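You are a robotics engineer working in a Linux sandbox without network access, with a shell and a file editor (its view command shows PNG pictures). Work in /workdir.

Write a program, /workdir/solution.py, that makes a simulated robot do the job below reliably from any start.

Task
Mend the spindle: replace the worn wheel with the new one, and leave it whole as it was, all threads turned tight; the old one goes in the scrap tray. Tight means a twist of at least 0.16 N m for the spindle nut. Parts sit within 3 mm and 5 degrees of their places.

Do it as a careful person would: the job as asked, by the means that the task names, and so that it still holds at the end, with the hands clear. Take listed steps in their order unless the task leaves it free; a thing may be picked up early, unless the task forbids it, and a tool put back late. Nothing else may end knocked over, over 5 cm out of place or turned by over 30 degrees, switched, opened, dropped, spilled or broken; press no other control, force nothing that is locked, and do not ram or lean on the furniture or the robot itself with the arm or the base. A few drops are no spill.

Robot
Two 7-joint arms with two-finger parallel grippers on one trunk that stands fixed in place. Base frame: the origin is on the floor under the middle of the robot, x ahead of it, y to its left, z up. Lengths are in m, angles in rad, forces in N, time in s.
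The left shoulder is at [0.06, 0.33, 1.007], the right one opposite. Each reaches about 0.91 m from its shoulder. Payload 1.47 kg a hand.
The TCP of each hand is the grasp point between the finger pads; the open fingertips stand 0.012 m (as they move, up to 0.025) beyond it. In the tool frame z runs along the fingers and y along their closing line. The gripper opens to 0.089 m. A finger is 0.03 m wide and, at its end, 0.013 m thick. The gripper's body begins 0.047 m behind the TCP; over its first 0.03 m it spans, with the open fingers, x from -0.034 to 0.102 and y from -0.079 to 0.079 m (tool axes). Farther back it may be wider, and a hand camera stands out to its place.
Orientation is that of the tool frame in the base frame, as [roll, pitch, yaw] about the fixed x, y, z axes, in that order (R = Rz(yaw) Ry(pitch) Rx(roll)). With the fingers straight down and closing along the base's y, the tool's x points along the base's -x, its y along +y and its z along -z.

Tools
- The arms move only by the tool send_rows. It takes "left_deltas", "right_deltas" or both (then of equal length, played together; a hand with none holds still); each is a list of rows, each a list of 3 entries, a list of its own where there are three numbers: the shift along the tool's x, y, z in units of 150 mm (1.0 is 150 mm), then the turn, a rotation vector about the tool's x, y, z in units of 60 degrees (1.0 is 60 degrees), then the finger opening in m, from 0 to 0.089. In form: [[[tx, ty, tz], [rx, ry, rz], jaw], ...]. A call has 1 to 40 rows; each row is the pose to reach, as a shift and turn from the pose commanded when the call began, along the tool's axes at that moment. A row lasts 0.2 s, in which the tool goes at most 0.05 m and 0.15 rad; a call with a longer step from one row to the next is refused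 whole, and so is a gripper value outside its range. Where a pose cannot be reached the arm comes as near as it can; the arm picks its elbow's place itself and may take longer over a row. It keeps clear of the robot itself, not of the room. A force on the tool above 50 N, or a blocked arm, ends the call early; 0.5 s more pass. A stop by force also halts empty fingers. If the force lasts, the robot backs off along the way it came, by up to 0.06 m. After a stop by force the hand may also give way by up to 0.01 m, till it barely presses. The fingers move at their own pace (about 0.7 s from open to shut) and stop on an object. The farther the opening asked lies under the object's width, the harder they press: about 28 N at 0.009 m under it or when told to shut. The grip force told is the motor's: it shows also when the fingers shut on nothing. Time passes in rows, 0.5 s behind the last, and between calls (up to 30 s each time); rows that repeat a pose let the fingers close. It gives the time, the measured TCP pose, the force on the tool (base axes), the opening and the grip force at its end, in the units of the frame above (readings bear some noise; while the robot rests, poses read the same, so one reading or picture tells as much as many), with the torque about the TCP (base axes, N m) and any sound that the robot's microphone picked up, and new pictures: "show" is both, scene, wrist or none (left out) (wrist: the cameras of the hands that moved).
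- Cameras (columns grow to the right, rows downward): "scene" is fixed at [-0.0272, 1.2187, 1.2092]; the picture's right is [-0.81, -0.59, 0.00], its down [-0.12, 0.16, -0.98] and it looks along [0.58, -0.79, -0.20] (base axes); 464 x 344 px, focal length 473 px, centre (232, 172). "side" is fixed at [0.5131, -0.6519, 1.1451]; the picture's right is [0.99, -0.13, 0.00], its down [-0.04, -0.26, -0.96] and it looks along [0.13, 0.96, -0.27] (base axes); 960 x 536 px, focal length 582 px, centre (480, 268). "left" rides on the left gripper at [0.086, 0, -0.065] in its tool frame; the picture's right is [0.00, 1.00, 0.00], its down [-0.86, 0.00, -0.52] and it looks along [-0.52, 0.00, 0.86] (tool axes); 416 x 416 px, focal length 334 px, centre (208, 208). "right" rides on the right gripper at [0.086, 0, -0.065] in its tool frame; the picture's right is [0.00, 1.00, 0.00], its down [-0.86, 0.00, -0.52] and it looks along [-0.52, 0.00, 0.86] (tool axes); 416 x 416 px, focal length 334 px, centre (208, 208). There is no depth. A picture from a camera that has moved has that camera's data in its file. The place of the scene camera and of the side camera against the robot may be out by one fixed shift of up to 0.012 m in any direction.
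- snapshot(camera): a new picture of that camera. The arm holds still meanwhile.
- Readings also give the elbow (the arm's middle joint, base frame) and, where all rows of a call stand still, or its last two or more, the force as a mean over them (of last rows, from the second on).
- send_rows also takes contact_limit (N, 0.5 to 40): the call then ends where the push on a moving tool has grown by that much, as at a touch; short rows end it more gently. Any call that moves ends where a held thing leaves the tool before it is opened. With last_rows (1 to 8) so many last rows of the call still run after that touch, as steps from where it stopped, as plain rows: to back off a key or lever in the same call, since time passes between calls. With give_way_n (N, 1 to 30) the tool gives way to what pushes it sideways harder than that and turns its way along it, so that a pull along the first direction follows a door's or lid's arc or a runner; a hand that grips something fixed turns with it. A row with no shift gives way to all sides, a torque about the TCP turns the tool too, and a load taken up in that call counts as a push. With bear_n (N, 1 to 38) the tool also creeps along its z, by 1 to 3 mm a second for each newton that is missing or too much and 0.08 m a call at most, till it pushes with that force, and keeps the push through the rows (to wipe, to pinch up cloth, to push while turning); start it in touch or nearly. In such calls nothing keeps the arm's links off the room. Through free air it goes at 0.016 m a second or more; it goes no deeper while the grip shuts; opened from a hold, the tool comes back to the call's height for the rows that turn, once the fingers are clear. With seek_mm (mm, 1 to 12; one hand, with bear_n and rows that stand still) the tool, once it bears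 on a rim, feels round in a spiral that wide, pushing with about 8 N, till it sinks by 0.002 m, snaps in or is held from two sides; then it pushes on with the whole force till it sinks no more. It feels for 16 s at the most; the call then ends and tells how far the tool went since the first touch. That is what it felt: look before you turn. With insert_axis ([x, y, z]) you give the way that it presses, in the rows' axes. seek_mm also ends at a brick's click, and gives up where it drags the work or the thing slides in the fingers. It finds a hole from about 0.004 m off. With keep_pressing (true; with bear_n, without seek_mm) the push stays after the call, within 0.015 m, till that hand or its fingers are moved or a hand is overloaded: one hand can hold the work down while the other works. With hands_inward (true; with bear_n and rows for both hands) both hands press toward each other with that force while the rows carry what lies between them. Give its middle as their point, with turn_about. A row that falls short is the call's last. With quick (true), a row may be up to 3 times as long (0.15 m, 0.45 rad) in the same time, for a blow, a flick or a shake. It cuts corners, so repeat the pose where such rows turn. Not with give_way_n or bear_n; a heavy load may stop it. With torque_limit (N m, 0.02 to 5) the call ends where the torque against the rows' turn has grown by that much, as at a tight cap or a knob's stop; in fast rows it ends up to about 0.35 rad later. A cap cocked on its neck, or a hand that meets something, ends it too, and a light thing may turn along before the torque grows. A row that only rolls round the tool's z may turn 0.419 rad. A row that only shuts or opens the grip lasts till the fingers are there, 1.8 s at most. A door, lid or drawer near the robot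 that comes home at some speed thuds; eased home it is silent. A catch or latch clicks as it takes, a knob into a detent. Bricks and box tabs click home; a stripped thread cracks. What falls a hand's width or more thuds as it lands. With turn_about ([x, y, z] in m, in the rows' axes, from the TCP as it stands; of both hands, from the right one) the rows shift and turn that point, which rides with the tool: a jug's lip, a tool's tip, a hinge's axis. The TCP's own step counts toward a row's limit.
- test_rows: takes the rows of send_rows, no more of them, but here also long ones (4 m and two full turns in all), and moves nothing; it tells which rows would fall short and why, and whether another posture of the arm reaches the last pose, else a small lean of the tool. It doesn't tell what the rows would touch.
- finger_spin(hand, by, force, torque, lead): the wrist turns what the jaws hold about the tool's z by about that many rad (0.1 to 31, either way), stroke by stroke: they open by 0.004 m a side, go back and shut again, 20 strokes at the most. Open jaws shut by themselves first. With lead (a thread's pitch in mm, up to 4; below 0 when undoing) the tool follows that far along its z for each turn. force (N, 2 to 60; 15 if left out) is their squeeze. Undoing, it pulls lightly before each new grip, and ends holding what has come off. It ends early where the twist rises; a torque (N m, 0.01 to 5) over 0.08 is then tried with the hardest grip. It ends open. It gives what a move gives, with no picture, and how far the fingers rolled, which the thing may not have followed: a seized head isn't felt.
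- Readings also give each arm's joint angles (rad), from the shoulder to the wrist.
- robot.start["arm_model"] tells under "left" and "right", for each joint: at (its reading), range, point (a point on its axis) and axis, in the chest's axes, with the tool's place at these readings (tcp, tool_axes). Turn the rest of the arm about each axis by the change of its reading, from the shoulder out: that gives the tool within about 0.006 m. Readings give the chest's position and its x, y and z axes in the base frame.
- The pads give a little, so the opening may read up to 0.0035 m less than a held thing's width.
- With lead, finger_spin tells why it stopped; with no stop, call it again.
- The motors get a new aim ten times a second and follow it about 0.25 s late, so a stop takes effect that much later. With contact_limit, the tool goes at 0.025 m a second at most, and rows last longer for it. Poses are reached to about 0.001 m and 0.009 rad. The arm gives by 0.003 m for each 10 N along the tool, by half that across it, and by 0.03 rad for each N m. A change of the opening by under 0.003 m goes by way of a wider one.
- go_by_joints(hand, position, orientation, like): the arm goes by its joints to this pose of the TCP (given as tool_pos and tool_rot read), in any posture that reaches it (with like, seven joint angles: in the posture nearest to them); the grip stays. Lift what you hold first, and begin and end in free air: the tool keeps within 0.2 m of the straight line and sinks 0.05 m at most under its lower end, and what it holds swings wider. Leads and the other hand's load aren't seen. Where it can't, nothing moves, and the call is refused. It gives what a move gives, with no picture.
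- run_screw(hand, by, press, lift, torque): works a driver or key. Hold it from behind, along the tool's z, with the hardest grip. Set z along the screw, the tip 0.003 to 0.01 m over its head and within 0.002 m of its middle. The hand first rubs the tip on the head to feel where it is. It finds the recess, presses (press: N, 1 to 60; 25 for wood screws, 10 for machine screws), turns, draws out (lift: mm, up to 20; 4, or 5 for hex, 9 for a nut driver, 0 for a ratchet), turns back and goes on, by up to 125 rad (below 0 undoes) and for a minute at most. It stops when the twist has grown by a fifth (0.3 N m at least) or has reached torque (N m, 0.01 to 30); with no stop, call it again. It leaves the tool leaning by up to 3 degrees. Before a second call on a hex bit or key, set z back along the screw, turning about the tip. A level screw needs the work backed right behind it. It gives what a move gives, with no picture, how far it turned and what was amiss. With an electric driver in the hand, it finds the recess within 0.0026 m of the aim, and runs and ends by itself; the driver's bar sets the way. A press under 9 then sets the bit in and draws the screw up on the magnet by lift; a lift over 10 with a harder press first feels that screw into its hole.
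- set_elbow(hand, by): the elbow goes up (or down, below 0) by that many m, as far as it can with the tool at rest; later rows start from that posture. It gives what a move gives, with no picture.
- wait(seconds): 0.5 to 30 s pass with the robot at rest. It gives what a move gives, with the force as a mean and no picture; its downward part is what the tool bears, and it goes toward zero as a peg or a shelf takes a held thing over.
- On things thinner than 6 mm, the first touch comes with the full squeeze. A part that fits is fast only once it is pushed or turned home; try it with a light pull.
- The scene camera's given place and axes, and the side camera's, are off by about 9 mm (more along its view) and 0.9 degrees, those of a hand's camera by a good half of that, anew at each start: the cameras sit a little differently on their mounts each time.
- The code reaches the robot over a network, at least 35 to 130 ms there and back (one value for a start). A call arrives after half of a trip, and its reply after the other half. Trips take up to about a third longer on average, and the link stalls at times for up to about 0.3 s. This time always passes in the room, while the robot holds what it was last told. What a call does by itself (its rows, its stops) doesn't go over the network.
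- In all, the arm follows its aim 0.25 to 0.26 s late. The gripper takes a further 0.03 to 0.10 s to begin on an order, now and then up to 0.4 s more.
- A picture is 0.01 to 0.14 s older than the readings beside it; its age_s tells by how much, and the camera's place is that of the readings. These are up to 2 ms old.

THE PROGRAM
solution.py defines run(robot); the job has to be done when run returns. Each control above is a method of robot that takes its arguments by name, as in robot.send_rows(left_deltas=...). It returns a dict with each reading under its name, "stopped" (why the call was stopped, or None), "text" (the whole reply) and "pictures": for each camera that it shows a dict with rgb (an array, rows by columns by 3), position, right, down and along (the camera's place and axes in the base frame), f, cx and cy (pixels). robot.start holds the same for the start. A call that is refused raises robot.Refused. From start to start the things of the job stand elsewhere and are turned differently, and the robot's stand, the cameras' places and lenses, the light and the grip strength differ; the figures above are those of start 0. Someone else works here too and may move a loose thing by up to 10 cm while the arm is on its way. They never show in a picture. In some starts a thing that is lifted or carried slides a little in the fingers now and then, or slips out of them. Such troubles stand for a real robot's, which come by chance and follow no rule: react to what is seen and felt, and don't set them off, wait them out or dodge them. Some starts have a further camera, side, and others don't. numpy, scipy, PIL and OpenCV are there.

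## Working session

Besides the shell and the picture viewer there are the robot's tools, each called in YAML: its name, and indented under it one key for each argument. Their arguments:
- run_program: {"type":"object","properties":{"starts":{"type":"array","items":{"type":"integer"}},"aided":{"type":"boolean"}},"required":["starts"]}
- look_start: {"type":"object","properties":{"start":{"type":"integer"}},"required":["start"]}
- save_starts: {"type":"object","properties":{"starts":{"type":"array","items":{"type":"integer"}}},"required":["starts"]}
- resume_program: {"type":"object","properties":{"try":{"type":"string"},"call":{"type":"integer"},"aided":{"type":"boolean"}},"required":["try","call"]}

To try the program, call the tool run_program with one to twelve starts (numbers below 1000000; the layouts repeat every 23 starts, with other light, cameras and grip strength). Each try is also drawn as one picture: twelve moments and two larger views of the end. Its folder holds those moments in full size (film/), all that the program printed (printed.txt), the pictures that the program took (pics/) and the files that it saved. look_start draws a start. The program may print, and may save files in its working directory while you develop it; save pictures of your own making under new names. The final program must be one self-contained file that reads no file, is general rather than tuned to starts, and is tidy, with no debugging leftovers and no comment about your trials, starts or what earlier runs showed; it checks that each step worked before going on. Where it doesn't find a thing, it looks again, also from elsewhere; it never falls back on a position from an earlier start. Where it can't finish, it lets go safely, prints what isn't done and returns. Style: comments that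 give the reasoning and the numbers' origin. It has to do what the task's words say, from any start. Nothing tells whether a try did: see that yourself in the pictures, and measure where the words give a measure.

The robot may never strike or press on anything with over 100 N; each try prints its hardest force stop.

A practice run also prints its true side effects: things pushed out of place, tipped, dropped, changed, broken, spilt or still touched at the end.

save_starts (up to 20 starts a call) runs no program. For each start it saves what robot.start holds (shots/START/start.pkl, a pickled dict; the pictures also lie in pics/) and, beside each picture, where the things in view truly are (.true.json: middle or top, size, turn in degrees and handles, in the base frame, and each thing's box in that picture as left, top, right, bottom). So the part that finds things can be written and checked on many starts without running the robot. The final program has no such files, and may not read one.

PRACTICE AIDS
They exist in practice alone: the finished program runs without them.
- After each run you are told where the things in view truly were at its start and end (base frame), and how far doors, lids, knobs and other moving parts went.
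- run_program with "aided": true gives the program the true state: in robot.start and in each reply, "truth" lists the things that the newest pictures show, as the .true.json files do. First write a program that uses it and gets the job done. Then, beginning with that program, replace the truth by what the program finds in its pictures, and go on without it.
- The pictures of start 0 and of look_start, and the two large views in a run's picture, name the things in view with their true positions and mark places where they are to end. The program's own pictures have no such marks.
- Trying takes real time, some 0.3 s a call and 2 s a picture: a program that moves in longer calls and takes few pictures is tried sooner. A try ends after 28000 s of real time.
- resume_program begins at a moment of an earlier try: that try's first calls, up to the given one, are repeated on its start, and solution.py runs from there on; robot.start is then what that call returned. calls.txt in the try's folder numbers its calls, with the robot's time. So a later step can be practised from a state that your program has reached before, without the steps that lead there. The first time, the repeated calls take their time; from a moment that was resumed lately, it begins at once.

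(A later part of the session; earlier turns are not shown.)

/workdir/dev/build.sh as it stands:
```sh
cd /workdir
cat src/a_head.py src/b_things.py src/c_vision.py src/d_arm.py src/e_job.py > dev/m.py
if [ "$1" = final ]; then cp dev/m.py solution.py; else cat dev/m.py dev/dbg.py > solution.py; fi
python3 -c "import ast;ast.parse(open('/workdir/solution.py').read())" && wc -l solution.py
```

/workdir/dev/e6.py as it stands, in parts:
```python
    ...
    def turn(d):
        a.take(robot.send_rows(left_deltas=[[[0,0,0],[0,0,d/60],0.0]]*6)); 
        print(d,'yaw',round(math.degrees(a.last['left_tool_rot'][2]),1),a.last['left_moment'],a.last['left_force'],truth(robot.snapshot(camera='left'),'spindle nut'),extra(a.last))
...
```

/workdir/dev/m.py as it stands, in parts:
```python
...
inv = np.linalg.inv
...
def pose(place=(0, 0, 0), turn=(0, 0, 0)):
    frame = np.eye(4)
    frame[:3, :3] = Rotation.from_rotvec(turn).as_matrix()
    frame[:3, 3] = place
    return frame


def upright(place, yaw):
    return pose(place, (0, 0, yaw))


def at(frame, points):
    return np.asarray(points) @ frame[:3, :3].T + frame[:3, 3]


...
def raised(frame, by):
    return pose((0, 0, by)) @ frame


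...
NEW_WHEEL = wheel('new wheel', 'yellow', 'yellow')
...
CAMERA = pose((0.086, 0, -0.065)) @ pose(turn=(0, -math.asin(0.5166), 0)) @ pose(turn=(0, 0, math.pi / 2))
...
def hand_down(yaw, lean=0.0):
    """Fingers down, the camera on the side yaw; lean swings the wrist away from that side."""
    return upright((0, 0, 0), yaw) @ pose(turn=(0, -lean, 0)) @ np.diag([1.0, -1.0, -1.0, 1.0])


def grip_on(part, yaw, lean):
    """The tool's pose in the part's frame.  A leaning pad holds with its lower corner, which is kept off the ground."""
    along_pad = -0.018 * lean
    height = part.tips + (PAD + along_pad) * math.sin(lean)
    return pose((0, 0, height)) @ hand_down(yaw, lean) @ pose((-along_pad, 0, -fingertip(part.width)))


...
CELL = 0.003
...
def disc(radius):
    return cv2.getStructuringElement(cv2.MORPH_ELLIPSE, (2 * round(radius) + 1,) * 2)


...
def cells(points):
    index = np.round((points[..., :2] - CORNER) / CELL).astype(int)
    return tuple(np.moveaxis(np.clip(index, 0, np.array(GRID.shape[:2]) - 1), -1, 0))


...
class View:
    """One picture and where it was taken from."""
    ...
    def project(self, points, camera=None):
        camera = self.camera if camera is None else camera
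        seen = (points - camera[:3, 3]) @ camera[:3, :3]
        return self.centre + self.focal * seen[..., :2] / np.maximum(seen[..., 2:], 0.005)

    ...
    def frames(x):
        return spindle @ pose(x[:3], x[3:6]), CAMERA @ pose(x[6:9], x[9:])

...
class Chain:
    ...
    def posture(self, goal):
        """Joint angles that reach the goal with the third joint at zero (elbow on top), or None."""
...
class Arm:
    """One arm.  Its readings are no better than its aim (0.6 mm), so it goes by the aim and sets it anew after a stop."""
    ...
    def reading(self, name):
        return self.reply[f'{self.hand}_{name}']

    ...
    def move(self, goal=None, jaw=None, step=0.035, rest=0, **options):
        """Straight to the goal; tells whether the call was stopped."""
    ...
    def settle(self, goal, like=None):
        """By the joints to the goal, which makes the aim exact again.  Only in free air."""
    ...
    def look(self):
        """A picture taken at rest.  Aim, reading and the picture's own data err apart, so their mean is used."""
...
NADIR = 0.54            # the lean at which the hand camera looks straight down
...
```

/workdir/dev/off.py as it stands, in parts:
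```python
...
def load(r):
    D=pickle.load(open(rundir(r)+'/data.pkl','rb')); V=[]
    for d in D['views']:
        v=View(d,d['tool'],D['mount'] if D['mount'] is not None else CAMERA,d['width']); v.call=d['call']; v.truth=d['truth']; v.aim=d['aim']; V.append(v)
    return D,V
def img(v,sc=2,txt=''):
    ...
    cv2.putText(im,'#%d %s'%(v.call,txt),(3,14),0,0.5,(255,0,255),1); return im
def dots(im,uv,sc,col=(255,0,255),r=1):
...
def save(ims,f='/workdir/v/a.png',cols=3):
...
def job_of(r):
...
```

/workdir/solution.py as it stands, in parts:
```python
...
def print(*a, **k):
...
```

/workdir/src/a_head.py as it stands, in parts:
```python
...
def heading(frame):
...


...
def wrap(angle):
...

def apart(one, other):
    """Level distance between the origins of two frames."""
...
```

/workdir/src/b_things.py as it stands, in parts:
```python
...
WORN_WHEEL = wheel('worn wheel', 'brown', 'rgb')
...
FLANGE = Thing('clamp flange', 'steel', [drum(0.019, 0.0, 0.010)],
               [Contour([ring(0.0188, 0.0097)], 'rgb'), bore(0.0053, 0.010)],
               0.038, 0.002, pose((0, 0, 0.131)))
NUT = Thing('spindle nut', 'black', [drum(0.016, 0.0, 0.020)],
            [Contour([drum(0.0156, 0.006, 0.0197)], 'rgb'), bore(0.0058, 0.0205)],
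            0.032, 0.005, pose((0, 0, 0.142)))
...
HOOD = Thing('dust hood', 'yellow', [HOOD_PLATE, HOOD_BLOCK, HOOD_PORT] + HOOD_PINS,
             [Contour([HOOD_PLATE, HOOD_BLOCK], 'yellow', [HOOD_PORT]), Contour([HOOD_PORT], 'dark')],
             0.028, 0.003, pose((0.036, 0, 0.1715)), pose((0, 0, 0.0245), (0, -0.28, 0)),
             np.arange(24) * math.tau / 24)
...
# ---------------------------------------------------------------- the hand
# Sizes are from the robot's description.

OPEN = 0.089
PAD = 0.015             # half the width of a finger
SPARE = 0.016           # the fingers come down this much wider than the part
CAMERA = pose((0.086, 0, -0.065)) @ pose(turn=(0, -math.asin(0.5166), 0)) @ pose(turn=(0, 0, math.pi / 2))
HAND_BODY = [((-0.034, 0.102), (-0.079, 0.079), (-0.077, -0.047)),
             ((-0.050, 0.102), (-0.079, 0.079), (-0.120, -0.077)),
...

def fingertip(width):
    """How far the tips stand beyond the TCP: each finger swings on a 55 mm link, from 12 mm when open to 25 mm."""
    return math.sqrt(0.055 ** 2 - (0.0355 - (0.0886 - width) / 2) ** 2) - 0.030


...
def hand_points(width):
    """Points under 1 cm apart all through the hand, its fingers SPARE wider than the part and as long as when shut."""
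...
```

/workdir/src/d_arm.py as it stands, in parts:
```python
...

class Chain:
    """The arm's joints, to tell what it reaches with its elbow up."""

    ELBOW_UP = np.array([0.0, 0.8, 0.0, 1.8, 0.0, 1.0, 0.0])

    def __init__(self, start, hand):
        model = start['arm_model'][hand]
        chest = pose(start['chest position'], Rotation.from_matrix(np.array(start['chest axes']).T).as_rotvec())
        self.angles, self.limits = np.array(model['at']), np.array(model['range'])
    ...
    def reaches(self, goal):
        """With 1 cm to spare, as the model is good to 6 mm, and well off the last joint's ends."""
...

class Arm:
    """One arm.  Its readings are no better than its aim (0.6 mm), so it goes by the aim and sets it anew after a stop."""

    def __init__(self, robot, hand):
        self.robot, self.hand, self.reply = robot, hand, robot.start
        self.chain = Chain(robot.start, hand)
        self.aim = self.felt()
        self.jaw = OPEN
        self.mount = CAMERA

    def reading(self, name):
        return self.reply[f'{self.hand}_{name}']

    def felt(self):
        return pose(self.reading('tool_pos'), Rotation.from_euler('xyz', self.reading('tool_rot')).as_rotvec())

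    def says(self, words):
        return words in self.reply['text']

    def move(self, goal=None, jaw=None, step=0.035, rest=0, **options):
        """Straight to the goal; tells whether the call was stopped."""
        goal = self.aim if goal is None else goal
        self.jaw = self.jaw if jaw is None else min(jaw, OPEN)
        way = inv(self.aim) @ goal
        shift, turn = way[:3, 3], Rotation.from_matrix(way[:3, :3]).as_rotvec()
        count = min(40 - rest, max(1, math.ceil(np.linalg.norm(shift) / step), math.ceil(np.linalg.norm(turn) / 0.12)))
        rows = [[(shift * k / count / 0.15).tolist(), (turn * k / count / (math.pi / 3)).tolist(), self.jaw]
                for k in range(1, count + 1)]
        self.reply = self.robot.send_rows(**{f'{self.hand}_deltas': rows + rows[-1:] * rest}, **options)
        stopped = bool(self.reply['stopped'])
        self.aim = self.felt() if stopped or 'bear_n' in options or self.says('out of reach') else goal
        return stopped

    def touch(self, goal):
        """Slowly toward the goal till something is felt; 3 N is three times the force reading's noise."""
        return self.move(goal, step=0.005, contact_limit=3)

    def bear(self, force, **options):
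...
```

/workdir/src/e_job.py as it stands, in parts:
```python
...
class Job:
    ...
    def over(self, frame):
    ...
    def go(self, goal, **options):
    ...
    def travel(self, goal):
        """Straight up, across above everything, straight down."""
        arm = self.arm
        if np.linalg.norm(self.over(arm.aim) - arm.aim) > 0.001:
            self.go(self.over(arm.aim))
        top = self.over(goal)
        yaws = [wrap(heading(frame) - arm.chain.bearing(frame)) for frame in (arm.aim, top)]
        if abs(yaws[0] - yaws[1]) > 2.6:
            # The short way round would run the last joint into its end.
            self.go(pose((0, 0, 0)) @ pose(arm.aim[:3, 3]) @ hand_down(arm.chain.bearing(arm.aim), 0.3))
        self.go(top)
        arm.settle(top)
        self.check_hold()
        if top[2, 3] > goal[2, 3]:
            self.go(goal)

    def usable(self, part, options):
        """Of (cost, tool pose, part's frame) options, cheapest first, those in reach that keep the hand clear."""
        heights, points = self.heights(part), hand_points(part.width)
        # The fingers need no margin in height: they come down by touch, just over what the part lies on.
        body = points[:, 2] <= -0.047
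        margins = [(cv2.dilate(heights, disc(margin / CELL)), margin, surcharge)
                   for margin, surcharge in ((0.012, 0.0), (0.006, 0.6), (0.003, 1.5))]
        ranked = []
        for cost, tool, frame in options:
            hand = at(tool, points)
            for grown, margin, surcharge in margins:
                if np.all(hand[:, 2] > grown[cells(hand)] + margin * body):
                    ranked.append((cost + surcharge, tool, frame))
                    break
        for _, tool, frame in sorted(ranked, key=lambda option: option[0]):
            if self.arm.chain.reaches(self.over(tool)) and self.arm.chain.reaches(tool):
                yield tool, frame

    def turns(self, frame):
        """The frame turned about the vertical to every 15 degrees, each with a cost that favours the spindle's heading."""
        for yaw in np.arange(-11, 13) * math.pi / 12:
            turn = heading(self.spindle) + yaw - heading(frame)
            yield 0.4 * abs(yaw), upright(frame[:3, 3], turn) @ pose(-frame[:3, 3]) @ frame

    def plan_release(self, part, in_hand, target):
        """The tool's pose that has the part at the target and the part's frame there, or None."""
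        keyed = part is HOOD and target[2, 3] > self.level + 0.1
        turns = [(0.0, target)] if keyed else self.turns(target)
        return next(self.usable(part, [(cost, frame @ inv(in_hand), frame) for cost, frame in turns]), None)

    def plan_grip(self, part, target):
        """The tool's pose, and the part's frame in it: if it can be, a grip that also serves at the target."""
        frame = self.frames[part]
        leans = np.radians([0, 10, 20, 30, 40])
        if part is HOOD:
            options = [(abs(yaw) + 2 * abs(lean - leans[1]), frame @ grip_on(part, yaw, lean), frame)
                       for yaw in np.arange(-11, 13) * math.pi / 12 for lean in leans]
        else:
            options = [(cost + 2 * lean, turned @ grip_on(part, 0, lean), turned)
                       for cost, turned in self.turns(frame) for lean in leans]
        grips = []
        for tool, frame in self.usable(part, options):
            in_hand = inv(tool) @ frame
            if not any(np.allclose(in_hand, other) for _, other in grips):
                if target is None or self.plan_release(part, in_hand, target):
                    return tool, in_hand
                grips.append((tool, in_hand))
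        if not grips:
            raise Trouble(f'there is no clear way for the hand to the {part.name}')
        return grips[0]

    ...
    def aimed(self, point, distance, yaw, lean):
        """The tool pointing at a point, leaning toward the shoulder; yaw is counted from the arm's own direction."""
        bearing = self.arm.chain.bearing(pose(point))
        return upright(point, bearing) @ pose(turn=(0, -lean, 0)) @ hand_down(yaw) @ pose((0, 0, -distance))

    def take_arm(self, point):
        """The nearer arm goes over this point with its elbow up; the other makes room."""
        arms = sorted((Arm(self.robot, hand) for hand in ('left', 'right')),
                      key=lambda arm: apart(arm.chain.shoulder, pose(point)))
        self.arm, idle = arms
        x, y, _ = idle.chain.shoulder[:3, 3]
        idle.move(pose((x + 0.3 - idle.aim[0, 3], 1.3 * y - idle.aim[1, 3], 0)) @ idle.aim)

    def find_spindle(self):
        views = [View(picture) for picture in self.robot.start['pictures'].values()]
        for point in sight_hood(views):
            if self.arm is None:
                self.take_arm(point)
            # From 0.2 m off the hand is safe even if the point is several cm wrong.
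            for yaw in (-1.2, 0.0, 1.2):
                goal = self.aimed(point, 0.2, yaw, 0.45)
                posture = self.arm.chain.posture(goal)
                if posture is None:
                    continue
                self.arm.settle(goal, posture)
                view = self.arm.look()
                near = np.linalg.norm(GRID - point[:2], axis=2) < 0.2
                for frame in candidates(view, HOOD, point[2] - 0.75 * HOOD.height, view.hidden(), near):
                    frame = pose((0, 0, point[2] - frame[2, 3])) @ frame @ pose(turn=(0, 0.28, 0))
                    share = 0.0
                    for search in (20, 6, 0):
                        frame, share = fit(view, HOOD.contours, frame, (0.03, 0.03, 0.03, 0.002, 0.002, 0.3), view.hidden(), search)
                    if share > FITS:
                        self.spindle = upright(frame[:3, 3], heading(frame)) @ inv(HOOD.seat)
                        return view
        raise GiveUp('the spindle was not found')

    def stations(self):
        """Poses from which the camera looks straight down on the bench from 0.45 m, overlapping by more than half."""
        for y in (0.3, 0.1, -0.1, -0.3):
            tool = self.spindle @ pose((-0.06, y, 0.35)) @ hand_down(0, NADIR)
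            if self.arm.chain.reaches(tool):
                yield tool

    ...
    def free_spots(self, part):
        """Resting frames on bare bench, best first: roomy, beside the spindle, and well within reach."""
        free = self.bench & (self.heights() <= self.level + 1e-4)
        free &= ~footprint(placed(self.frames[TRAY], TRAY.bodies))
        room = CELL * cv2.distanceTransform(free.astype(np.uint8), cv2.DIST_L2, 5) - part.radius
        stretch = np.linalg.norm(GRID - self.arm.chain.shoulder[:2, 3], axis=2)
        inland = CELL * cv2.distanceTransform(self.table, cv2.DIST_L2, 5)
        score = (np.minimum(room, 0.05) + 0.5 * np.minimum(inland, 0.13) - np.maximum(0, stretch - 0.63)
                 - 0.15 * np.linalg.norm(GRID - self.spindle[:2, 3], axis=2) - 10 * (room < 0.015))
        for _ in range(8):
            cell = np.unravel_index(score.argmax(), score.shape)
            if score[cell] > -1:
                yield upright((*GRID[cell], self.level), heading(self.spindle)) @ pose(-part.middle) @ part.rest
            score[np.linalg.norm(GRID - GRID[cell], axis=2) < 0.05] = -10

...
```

View /workdir/v/a.png

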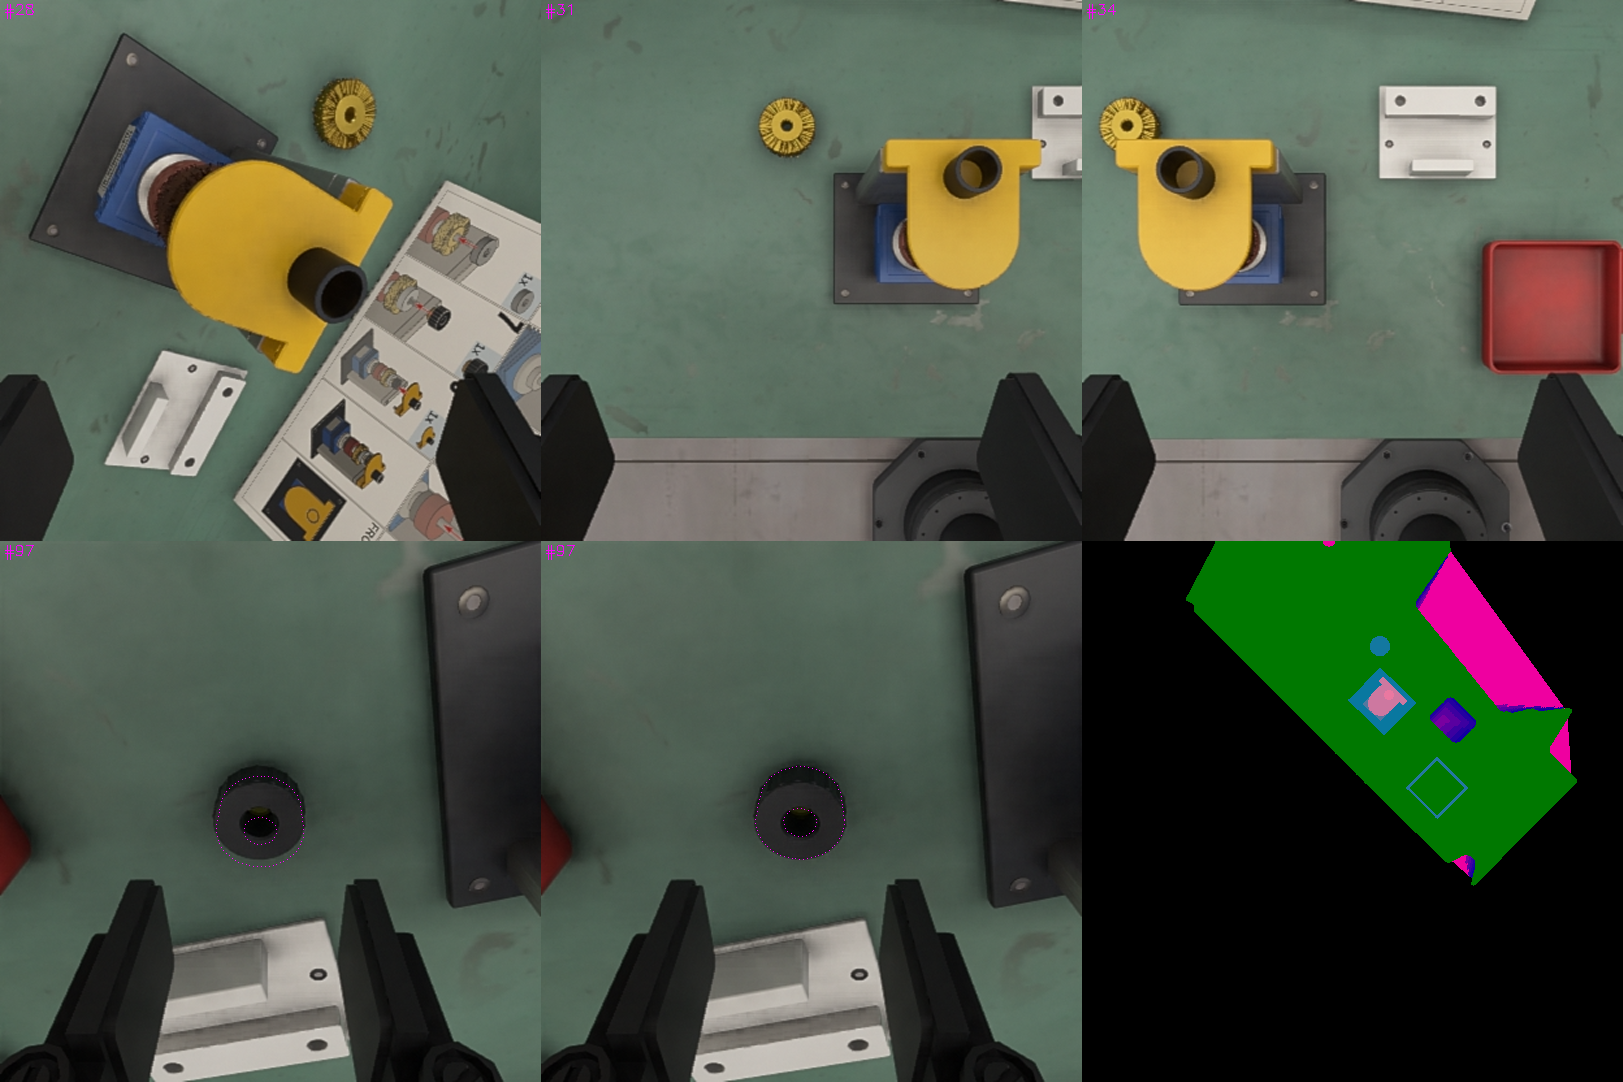

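```bash
cd /workdir; cat > dev/e10.py <<'E'
import pickle
def run(robot):
    L, R = Arm(robot, 'left'), Arm(robot, 'right')
    out = []
    # right hand shown to the left camera
    cam = pose((0.42, 0.03, 1.22)) @ upright((0, 0, 0), -math.pi / 2) @ hand_down(0, NADIR + math.pi / 2)
    g = cam.copy(); L.settle(g, L.chain.posture(g)); print(L.reply['text'][-300:])
    for yaw, w in ((0, 0.089), (0, 0.068), (0, 0.0), (math.pi / 2, 0.068), (-math.pi / 2, 0.068)):
        g = pose((0.42, -0.27, 1.20)) @ hand_down(yaw + math.pi / 2 - 0.0) if abs(yaw) < 1 else pose((0.42, -0.27, 1.20)) @ hand_down(yaw + math.pi / 2 - 0.5 * (yaw > 0))
        R.settle(g, R.chain.posture(g)); R.move(jaw=w)
        v = L.look(); out.append(dict(rgb=v.rgb.astype(np.uint8), f=v.focal, cx=208, cy=208, tool=v.tool, width=v.width, other=R.aim, w=R.reading('width')))
    pickle.dump(out, open('hand.pkl', 'wb'))
    S = upright((0.711, -0.286, 0.74), -math.pi / 4); W = S @ pose((0.1202, 0.1216, 0))
    g = pose((0.62, -0.15, 1.05)) @ hand_down(-0.7, 0.8); L.settle(pose((0.35, 0.4, 1.2)) @ hand_down(0)); R.settle(g, R.chain.posture(g))
    def wrist(tool):
        p = at(tool, (0, 0, -0.247)) - R.chain.shoulder[:3, 3]; al = p @ tool[:3, 2]
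        return math.hypot(al, math.sqrt(p @ p - al * al) - 0.076)
    for yaw in (6, 3, 0, -2, -4, -6):
        for lean in (55,):
            goal = W @ grip_on(NEW_WHEEL, math.radians(yaw), math.radians(lean))
            rows = []
            for G in (raised(goal, 0.2), goal):
                way = inv(R.aim) @ G
                rows.append([(way[:3, 3] / 0.15).tolist(), (Rotation.from_matrix(way[:3, :3]).as_rotvec() / (math.pi / 3)).tolist(), 0.07])
            print(yaw, lean, '%.4f' % wrist(goal), robot.test_rows(right_deltas=rows)['text'][:330])
E
cat dev/m.py dev/e10.py > solution.py
```

```text
(no output)
```

run_program:
  starts: [13]
  aided: true

```text
start 13: the program ran to its end; ended at 33 s after 30 calls; force stops 0; side effects: none; picture: runs/016_start13/film.png
truly, at the start (base frame, m): backing flange middle [0.711, -0.286, 0.82], turned -135.0 degrees; sanding drum middle [0.711, -0.286, 0.834], turned -135.0 degrees; new wheel middle [0.882, -0.285, 0.748], turned -138.0 degrees; clamp flange middle [0.711, -0.286, 0.876], turned -135.0 degrees; spindle nut middle [0.711, -0.286, 0.892], turned -135.0 degrees; dust hood middle [0.72, -0.295, 0.909], turned -135.0 degrees; worn wheel middle [0.711, -0.286, 0.863], turned -135.0 degrees; scrap top [0.456, -0.456, 0.744], turned -135.0 degrees; scrap tray middle [0.456, -0.456, 0.755], turned -135.0 degrees
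truly, at the end (base frame, m): backing flange middle [0.711, -0.286, 0.82], turned -135.0 degrees; sanding drum middle [0.711, -0.286, 0.834], turned -135.0 degrees; new wheel middle [0.882, -0.285, 0.748], turned -138.0 degrees; clamp flange middle [0.711, -0.286, 0.876], turned -135.0 degrees; spindle nut middle [0.711, -0.286, 0.892], turned -135.0 degrees; dust hood middle [0.72, -0.295, 0.909], turned -135.0 degrees; worn wheel middle [0.711, -0.286, 0.863], turned -135.0 degrees; scrap top [0.456, -0.456, 0.744], turned -135.0 degrees
_grip_force: 0.1
right_joint angles: [-1.065, -0.548, 0.452, 2.025, 0.229, 1.62, 2.48]
right_elbow: [0.0248, -0.2206, 1.2785]
left joints allow a turn about the tool's z of: [0.698, -5.236]
chest position: [-0.0002, -0.0, 1.0066]
chest axes: [[1.0, 0.0, 0.0002], [0.0, 1.0, 0.0], [-0.0002, 0.0, 1.0]]
6 55 0.6276 every row is in reach
3 55 0.6344 every row is in reach
0 55 0.6417 every row is in reach
-2 55 0.6468 every row is in reach
-4 55 0.6521 right hand would fall short: row 2 (row 2: the arm is stretched; short by 0.012 m and 0.0 rad; no clear posture reaches the last pose from here; it does with the tool turned by [0.192, -0.227, 0.436] rad about the base axes)
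-6 55 0.6577 right hand would fall short: row 2 (row 2: the arm is stretched; short by 0.05 m and 0.0 rad; no clear posture reaches the last pose from here; it does with the tool turned by [0.192, -0.227, 0.436] rad about the base axes)
```

```bash
cd /workdir; python3 - <<'E'
import sys; sys.path.insert(0,'/workdir/dev')
from off import *
L=pickle.load(open('runs/016_start13/hand.pkl','rb')); ims=[]
mount=CAMERA@pose((0.0,0,0))
for d in L:
    v=View(d,d['tool'],mount,d['width']); v.call=0
    im=img(v,1.35,'%.3f'%d['w']); T=d['other']
    for z in np.arange(-0.26,0.03,0.02):
        for t in np.arange(-0.1,0.101,0.02):
            ax=0 if abs(T[1,1])>0.5 else 1
            p=[0,0,z]; p[ax]=t
            dots(im,v.project(at(T,[p])),1.35,(255,0,0) if abs(t)>1e-6 and abs(z)>1e-6 else (0,255,255),1)
    ims.append(im)
save(ims)
E
```

```text
(no output)
```

View /workdir/v/a.png

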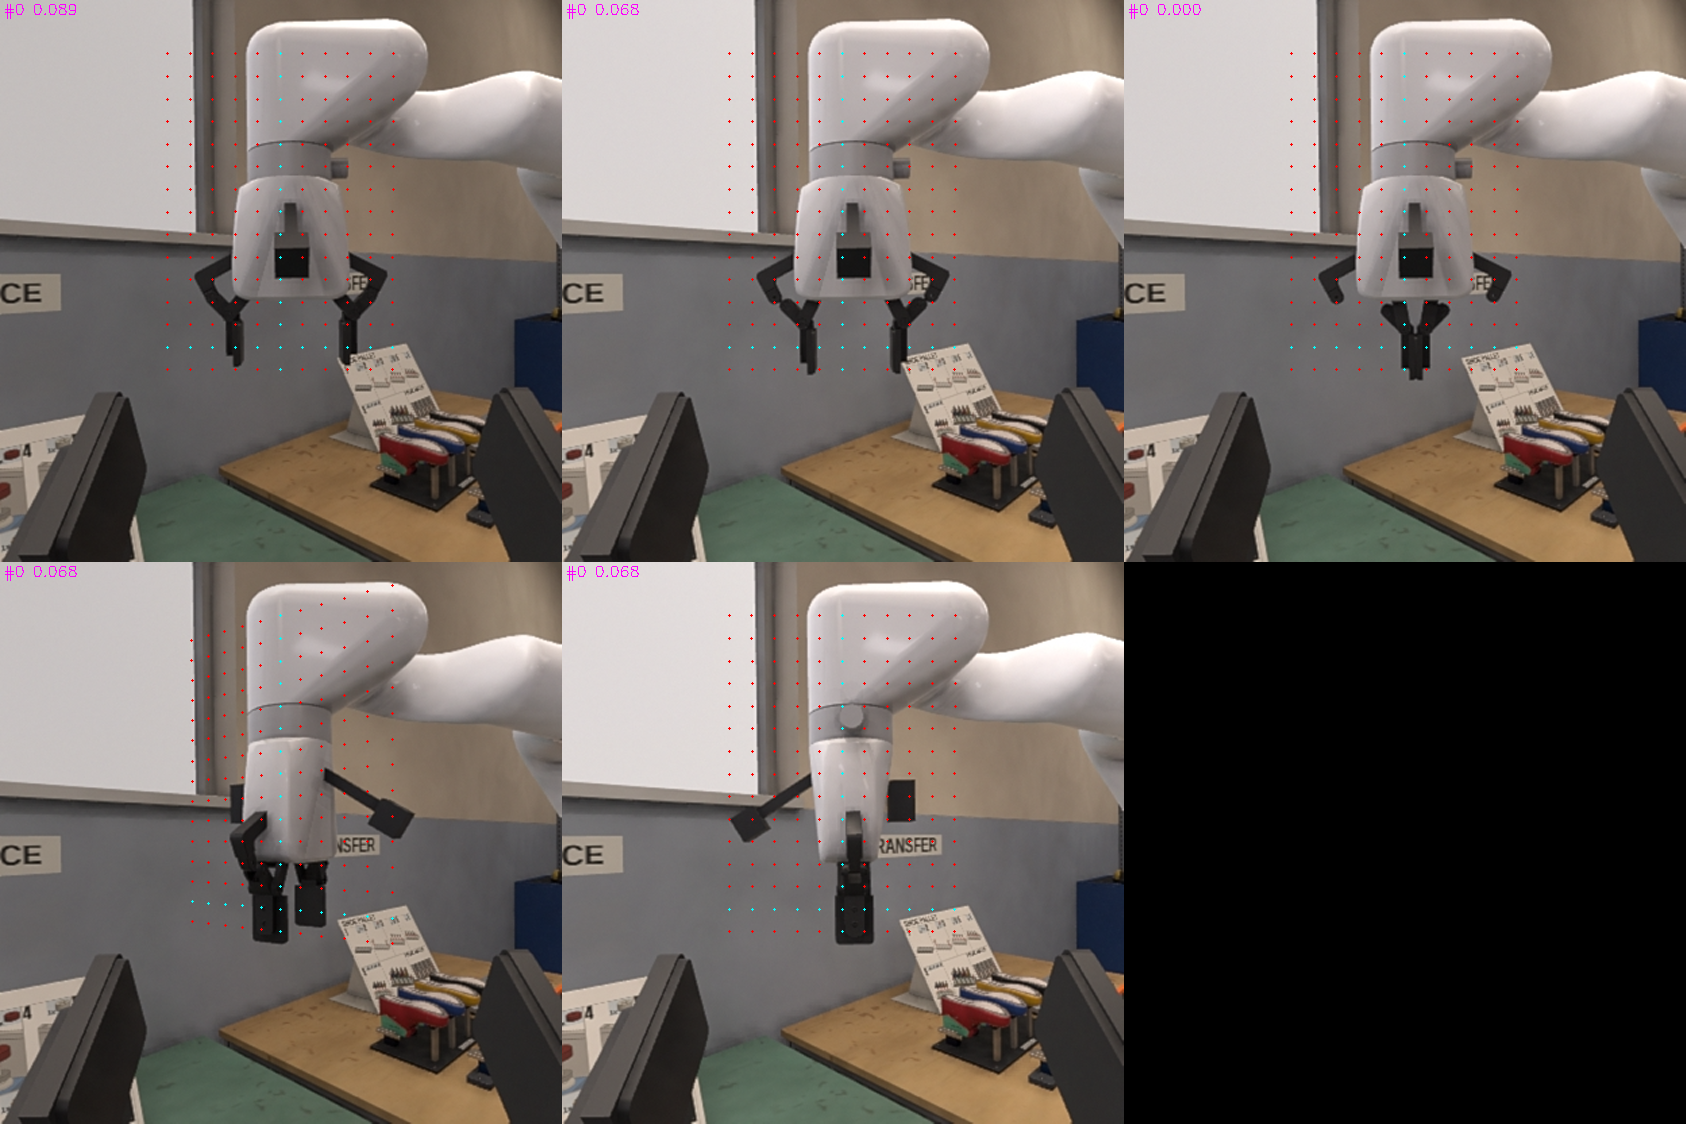

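```bash
cd /workdir; python3 - <<'E'
s=open('src/b_things.py').read()
a=s.index('HAND_BODY ='); b=s.index('def fingertip')
s=s[:a]+'''HAND_BODY = [((-0.035, 0.035), (-0.053, 0.053), (-0.165, -0.047)),      # housing
             ((-0.009, 0.009), (-0.085, 0.085), (-0.074, -0.047)),      # outer links
             ((-0.009, 0.009), (-0.070, 0.070), (-0.086, -0.074)),
             ((0.035, 0.107), (-0.016, 0.016), (-0.125, -0.055)),       # camera on its stalk
             ((-0.056, -0.035), (-0.020, 0.020), (-0.118, -0.078)),     # box on the back
             ((-0.038, 0.038), (-0.038, 0.038), (-0.290, -0.165))]      # wrist


'''+s[b:]
s=s.replace("# Sizes are from the robot's description.","# Sizes are from the robot's description and from pictures of one hand by the other.")
open('src/b_things.py','w').write(s)

s=open('src/d_arm.py').read()
a=s.index('class Chain'); b=s.index('class Arm')
s=s[:a]+s[b:]
s=s.replace('''        self.chain = Chain(robot.start, hand)
        self.aim = self.felt()
        self.jaw = OPEN
        self.mount = CAMERA
''','''        self.aim = self.felt()
        self.jaw = OPEN
        self.mount = CAMERA
        model = robot.start['arm_model'][hand]
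        shoulder, elbow, wrist = np.array(model['point'])[[1, 3, 5]]
        self.shoulder = robot.start['chest position'] + shoulder @ np.array(robot.start['chest axes'])
        self.span = np.linalg.norm(elbow - shoulder) + np.linalg.norm(wrist - elbow)
        offset = np.array(model['tool_axes']) @ (wrist - model['tcp'])
        self.wrist_back, self.wrist_aside = -offset[2], math.hypot(*offset[:2])
        self.sense = np.sign(model['axis'][0][2])       # the arms count their upright joints opposite ways

    def bearing(self, point):
        return math.atan2(point[1] - self.shoulder[1], point[0] - self.shoulder[0])

    def wrist(self, tool):
        """Where the wrist joint is with the tool at this pose: off the tool's axis, toward the shoulder."""
        point = at(tool, (0, 0, -self.wrist_back))
        aside = np.cross(tool[:3, 2], np.cross(self.shoulder - point, tool[:3, 2]))
        return point + self.wrist_aside * aside / np.linalg.norm(aside)

    def slack(self, tool):
        """How much farther the arm could stretch at this pose.  The last joint ends 0.09 short of half a turn."""
        if abs(wrap(heading(tool) - self.bearing(tool[:3, 3]))) > 2.7:
            return -1.0
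        return self.span - np.linalg.norm(self.wrist(tool) - self.shoulder)

    def elbow_up(self, tool):
        """Joint angles near the posture that has the tool at this pose with the elbow on top."""
        bearing = self.bearing(tool[:3, 3])
        return [self.sense * bearing, 0.3, 0.0, 1.6, 0.0, 0.9, self.sense * wrap(bearing - heading(tool))]
''')
open('src/d_arm.py','w').write(s)

s=open('src/e_job.py').read()
a=s.index('    def usable(self'); b=s.index('    def turns(self')
s=s[:a]+'''    def usable(self, part, options):
        """Of (cost, tool pose, part's frame) options those in reach that keep the hand clear, the best first."""
        heights, points = self.heights(part), hand_points(part.width)
        # The fingers need no margin in height: they come down by touch, just over what the part lies on.
        body = points[:, 2] <= -0.047
        margins = [(cv2.dilate(heights, disc(margin / CELL)), margin, surcharge)
                   for margin, surcharge in ((0.012, 0.0), (0.006, 0.6), (0.003, 1.5))]
        under_wrist = cv2.dilate(heights, disc(WRIST / CELL))
        ranked = []
        for cost, tool, frame in options:
            slack = min(self.arm.slack(tool), self.arm.slack(self.over(tool)))
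            wrist = self.arm.wrist(tool)
            if slack < 0.004 or wrist[2] - WRIST < under_wrist[cells(wrist)]:
                continue
            hand = at(tool, points)
            for grown, margin, surcharge in margins:
                if np.all(hand[:, 2] > grown[cells(hand)] + margin * body):
                    # A nearly straight arm moves slowly and coarsely, so 15 mm of slack are preferred.
                    ranked.append((cost + surcharge + 60 * max(0.0, 0.015 - slack), tool, frame))
                    break
        return [option[1:] for option in sorted(ranked, key=lambda option: option[0])]

'''+s[b:]
s=s.replace("for yaw in np.arange(-11, 13) * math.pi / 12:\n            turn","for yaw in np.radians(np.arange(-175, 181, 5)):\n            turn").replace("to every 15 degrees","to every 5 degrees")
s=s.replace("return next(self.usable(part, [(cost, frame @ inv(in_hand), frame) for cost, frame in turns]), None)","plans = self.usable(part, [(cost, frame @ inv(in_hand), frame) for cost, frame in turns])\n        return plans[0] if plans else None")
s=s.replace("leans = np.radians([0, 10, 20, 30, 40])","leans = np.radians([0, 10, 20, 30, 35, 40, 45, 50])")
s=s.replace("wrap(heading(frame) - arm.chain.bearing(frame))","wrap(heading(frame) - arm.bearing(frame[:3, 3]))")
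s=s.replace("self.go(pose((0, 0, 0)) @ pose(arm.aim[:3, 3]) @ hand_down(arm.chain.bearing(arm.aim), 0.3))","self.go(pose(arm.aim[:3, 3]) @ hand_down(arm.bearing(arm.aim[:3, 3]), 0.3))")
s=s.replace('''        bearing = self.arm.chain.bearing(pose(point))
        return upright(point, bearing) @''','''        return upright(point, self.arm.bearing(point)) @''')
s=s.replace("key=lambda arm: apart(arm.chain.shoulder, pose(point)))","key=lambda arm: np.linalg.norm(arm.shoulder - point))").replace("x, y, _ = idle.chain.shoulder[:3, 3]","x, y, _ = idle.shoulder")
s=s.replace('''                posture = self.arm.chain.posture(goal)
                if posture is None:
                    continue
                self.arm.settle(goal, posture)
''','''                if self.arm.slack(goal) < 0.01:
                    continue
                self.arm.settle(goal, self.arm.elbow_up(goal))
''')
s=s.replace("if self.arm.chain.reaches(tool):","if self.arm.slack(tool) > 0.01:").replace("self.arm.chain.shoulder[:2, 3]","self.arm.shoulder[:2]")
open('src/e_job.py','w').write(s)
s=open('src/b_things.py').read()
s=s.replace("SPARE = 0.016 ","WRIST = 0.055           # radius of the wrist joint's housing\nSPARE = 0.016 ")
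open('src/b_things.py','w').write(s)
E
bash dev/build.sh; grep -n chain src/*.py; python3 - <<'E'
import sys; sys.path.insert(0,'/workdir/dev')
from off import *
import time
j,D,V=job_of('015_start13')
print(j.arm.span,j.arm.wrist_back,j.arm.wrist_aside,j.arm.sense)
for p in (HOOD,NUT,FLANGE,WORN_WHEEL): del j.frames[p]
F=j.frames[NEW_WHEEL]
P=at(inv(j.spindle),np.vstack([hand_points(0.058)]))
def dist(h):
    q=at(inv(j.spindle),h); 
    d=np.maximum(np.abs(q[:,:2]-(0.053,0))-(0.008,0.05),0); low=q[:,2]<0.154
    return np.linalg.norm(d[low],axis=1).min()
pts=hand_points(0.058)
for lean in (30,35,40,45,50,55):
    row=''
    for yaw in range(-5,30,5):
        tool=upright(F[:3,3],heading(j.spindle))@grip_on(NEW_WHEEL,math.radians(yaw),math.radians(lean))
        row+=' | %4.0f %4.0f %4.0f'%(dist(at(tool,pts))*1000,j.arm.slack(tool)*1000,j.arm.slack(j.over(tool))*1000)
    print(lean,row)
E
```

```text
1214 solution.py
0.6487953494237468 0.24675690999999997 0.0760567305815054 1.0
30  |    5  -34  -54 |    7  -26  -45 |   12  -18  -37 |    5  -11  -30 |    0   -5  -23 |    0   -0  -17 |    0    4  -12
35  |    0  -26  -43 |    2  -17  -33 |    6   -8  -23 |    5   -1  -15 |    0    6   -7 |    0   12   -0 |    0   17    5
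40  |    0  -20  -32 |    1   -9  -21 |    0    0  -10 |    5    9   -1 |    0   16    8 |    0   22   15 |    0   27   21
45  |    0  -14  -22 |    0   -3  -10 |    0    8    2 |    0   17   12 |    0   25   22 |    0   31   30 |    0   36   36
50  |    0  -10  -13 |    0    2    1 |    0   14   13 |    0   23   24 |    0   31   34 |    0   38   42 |    0   43   49
55  |    0   -7   -5 |    0    6   10 |    0   18   23 |    0   28   35 |    0   37   45 |    0   44   54 |    0   49   61
```

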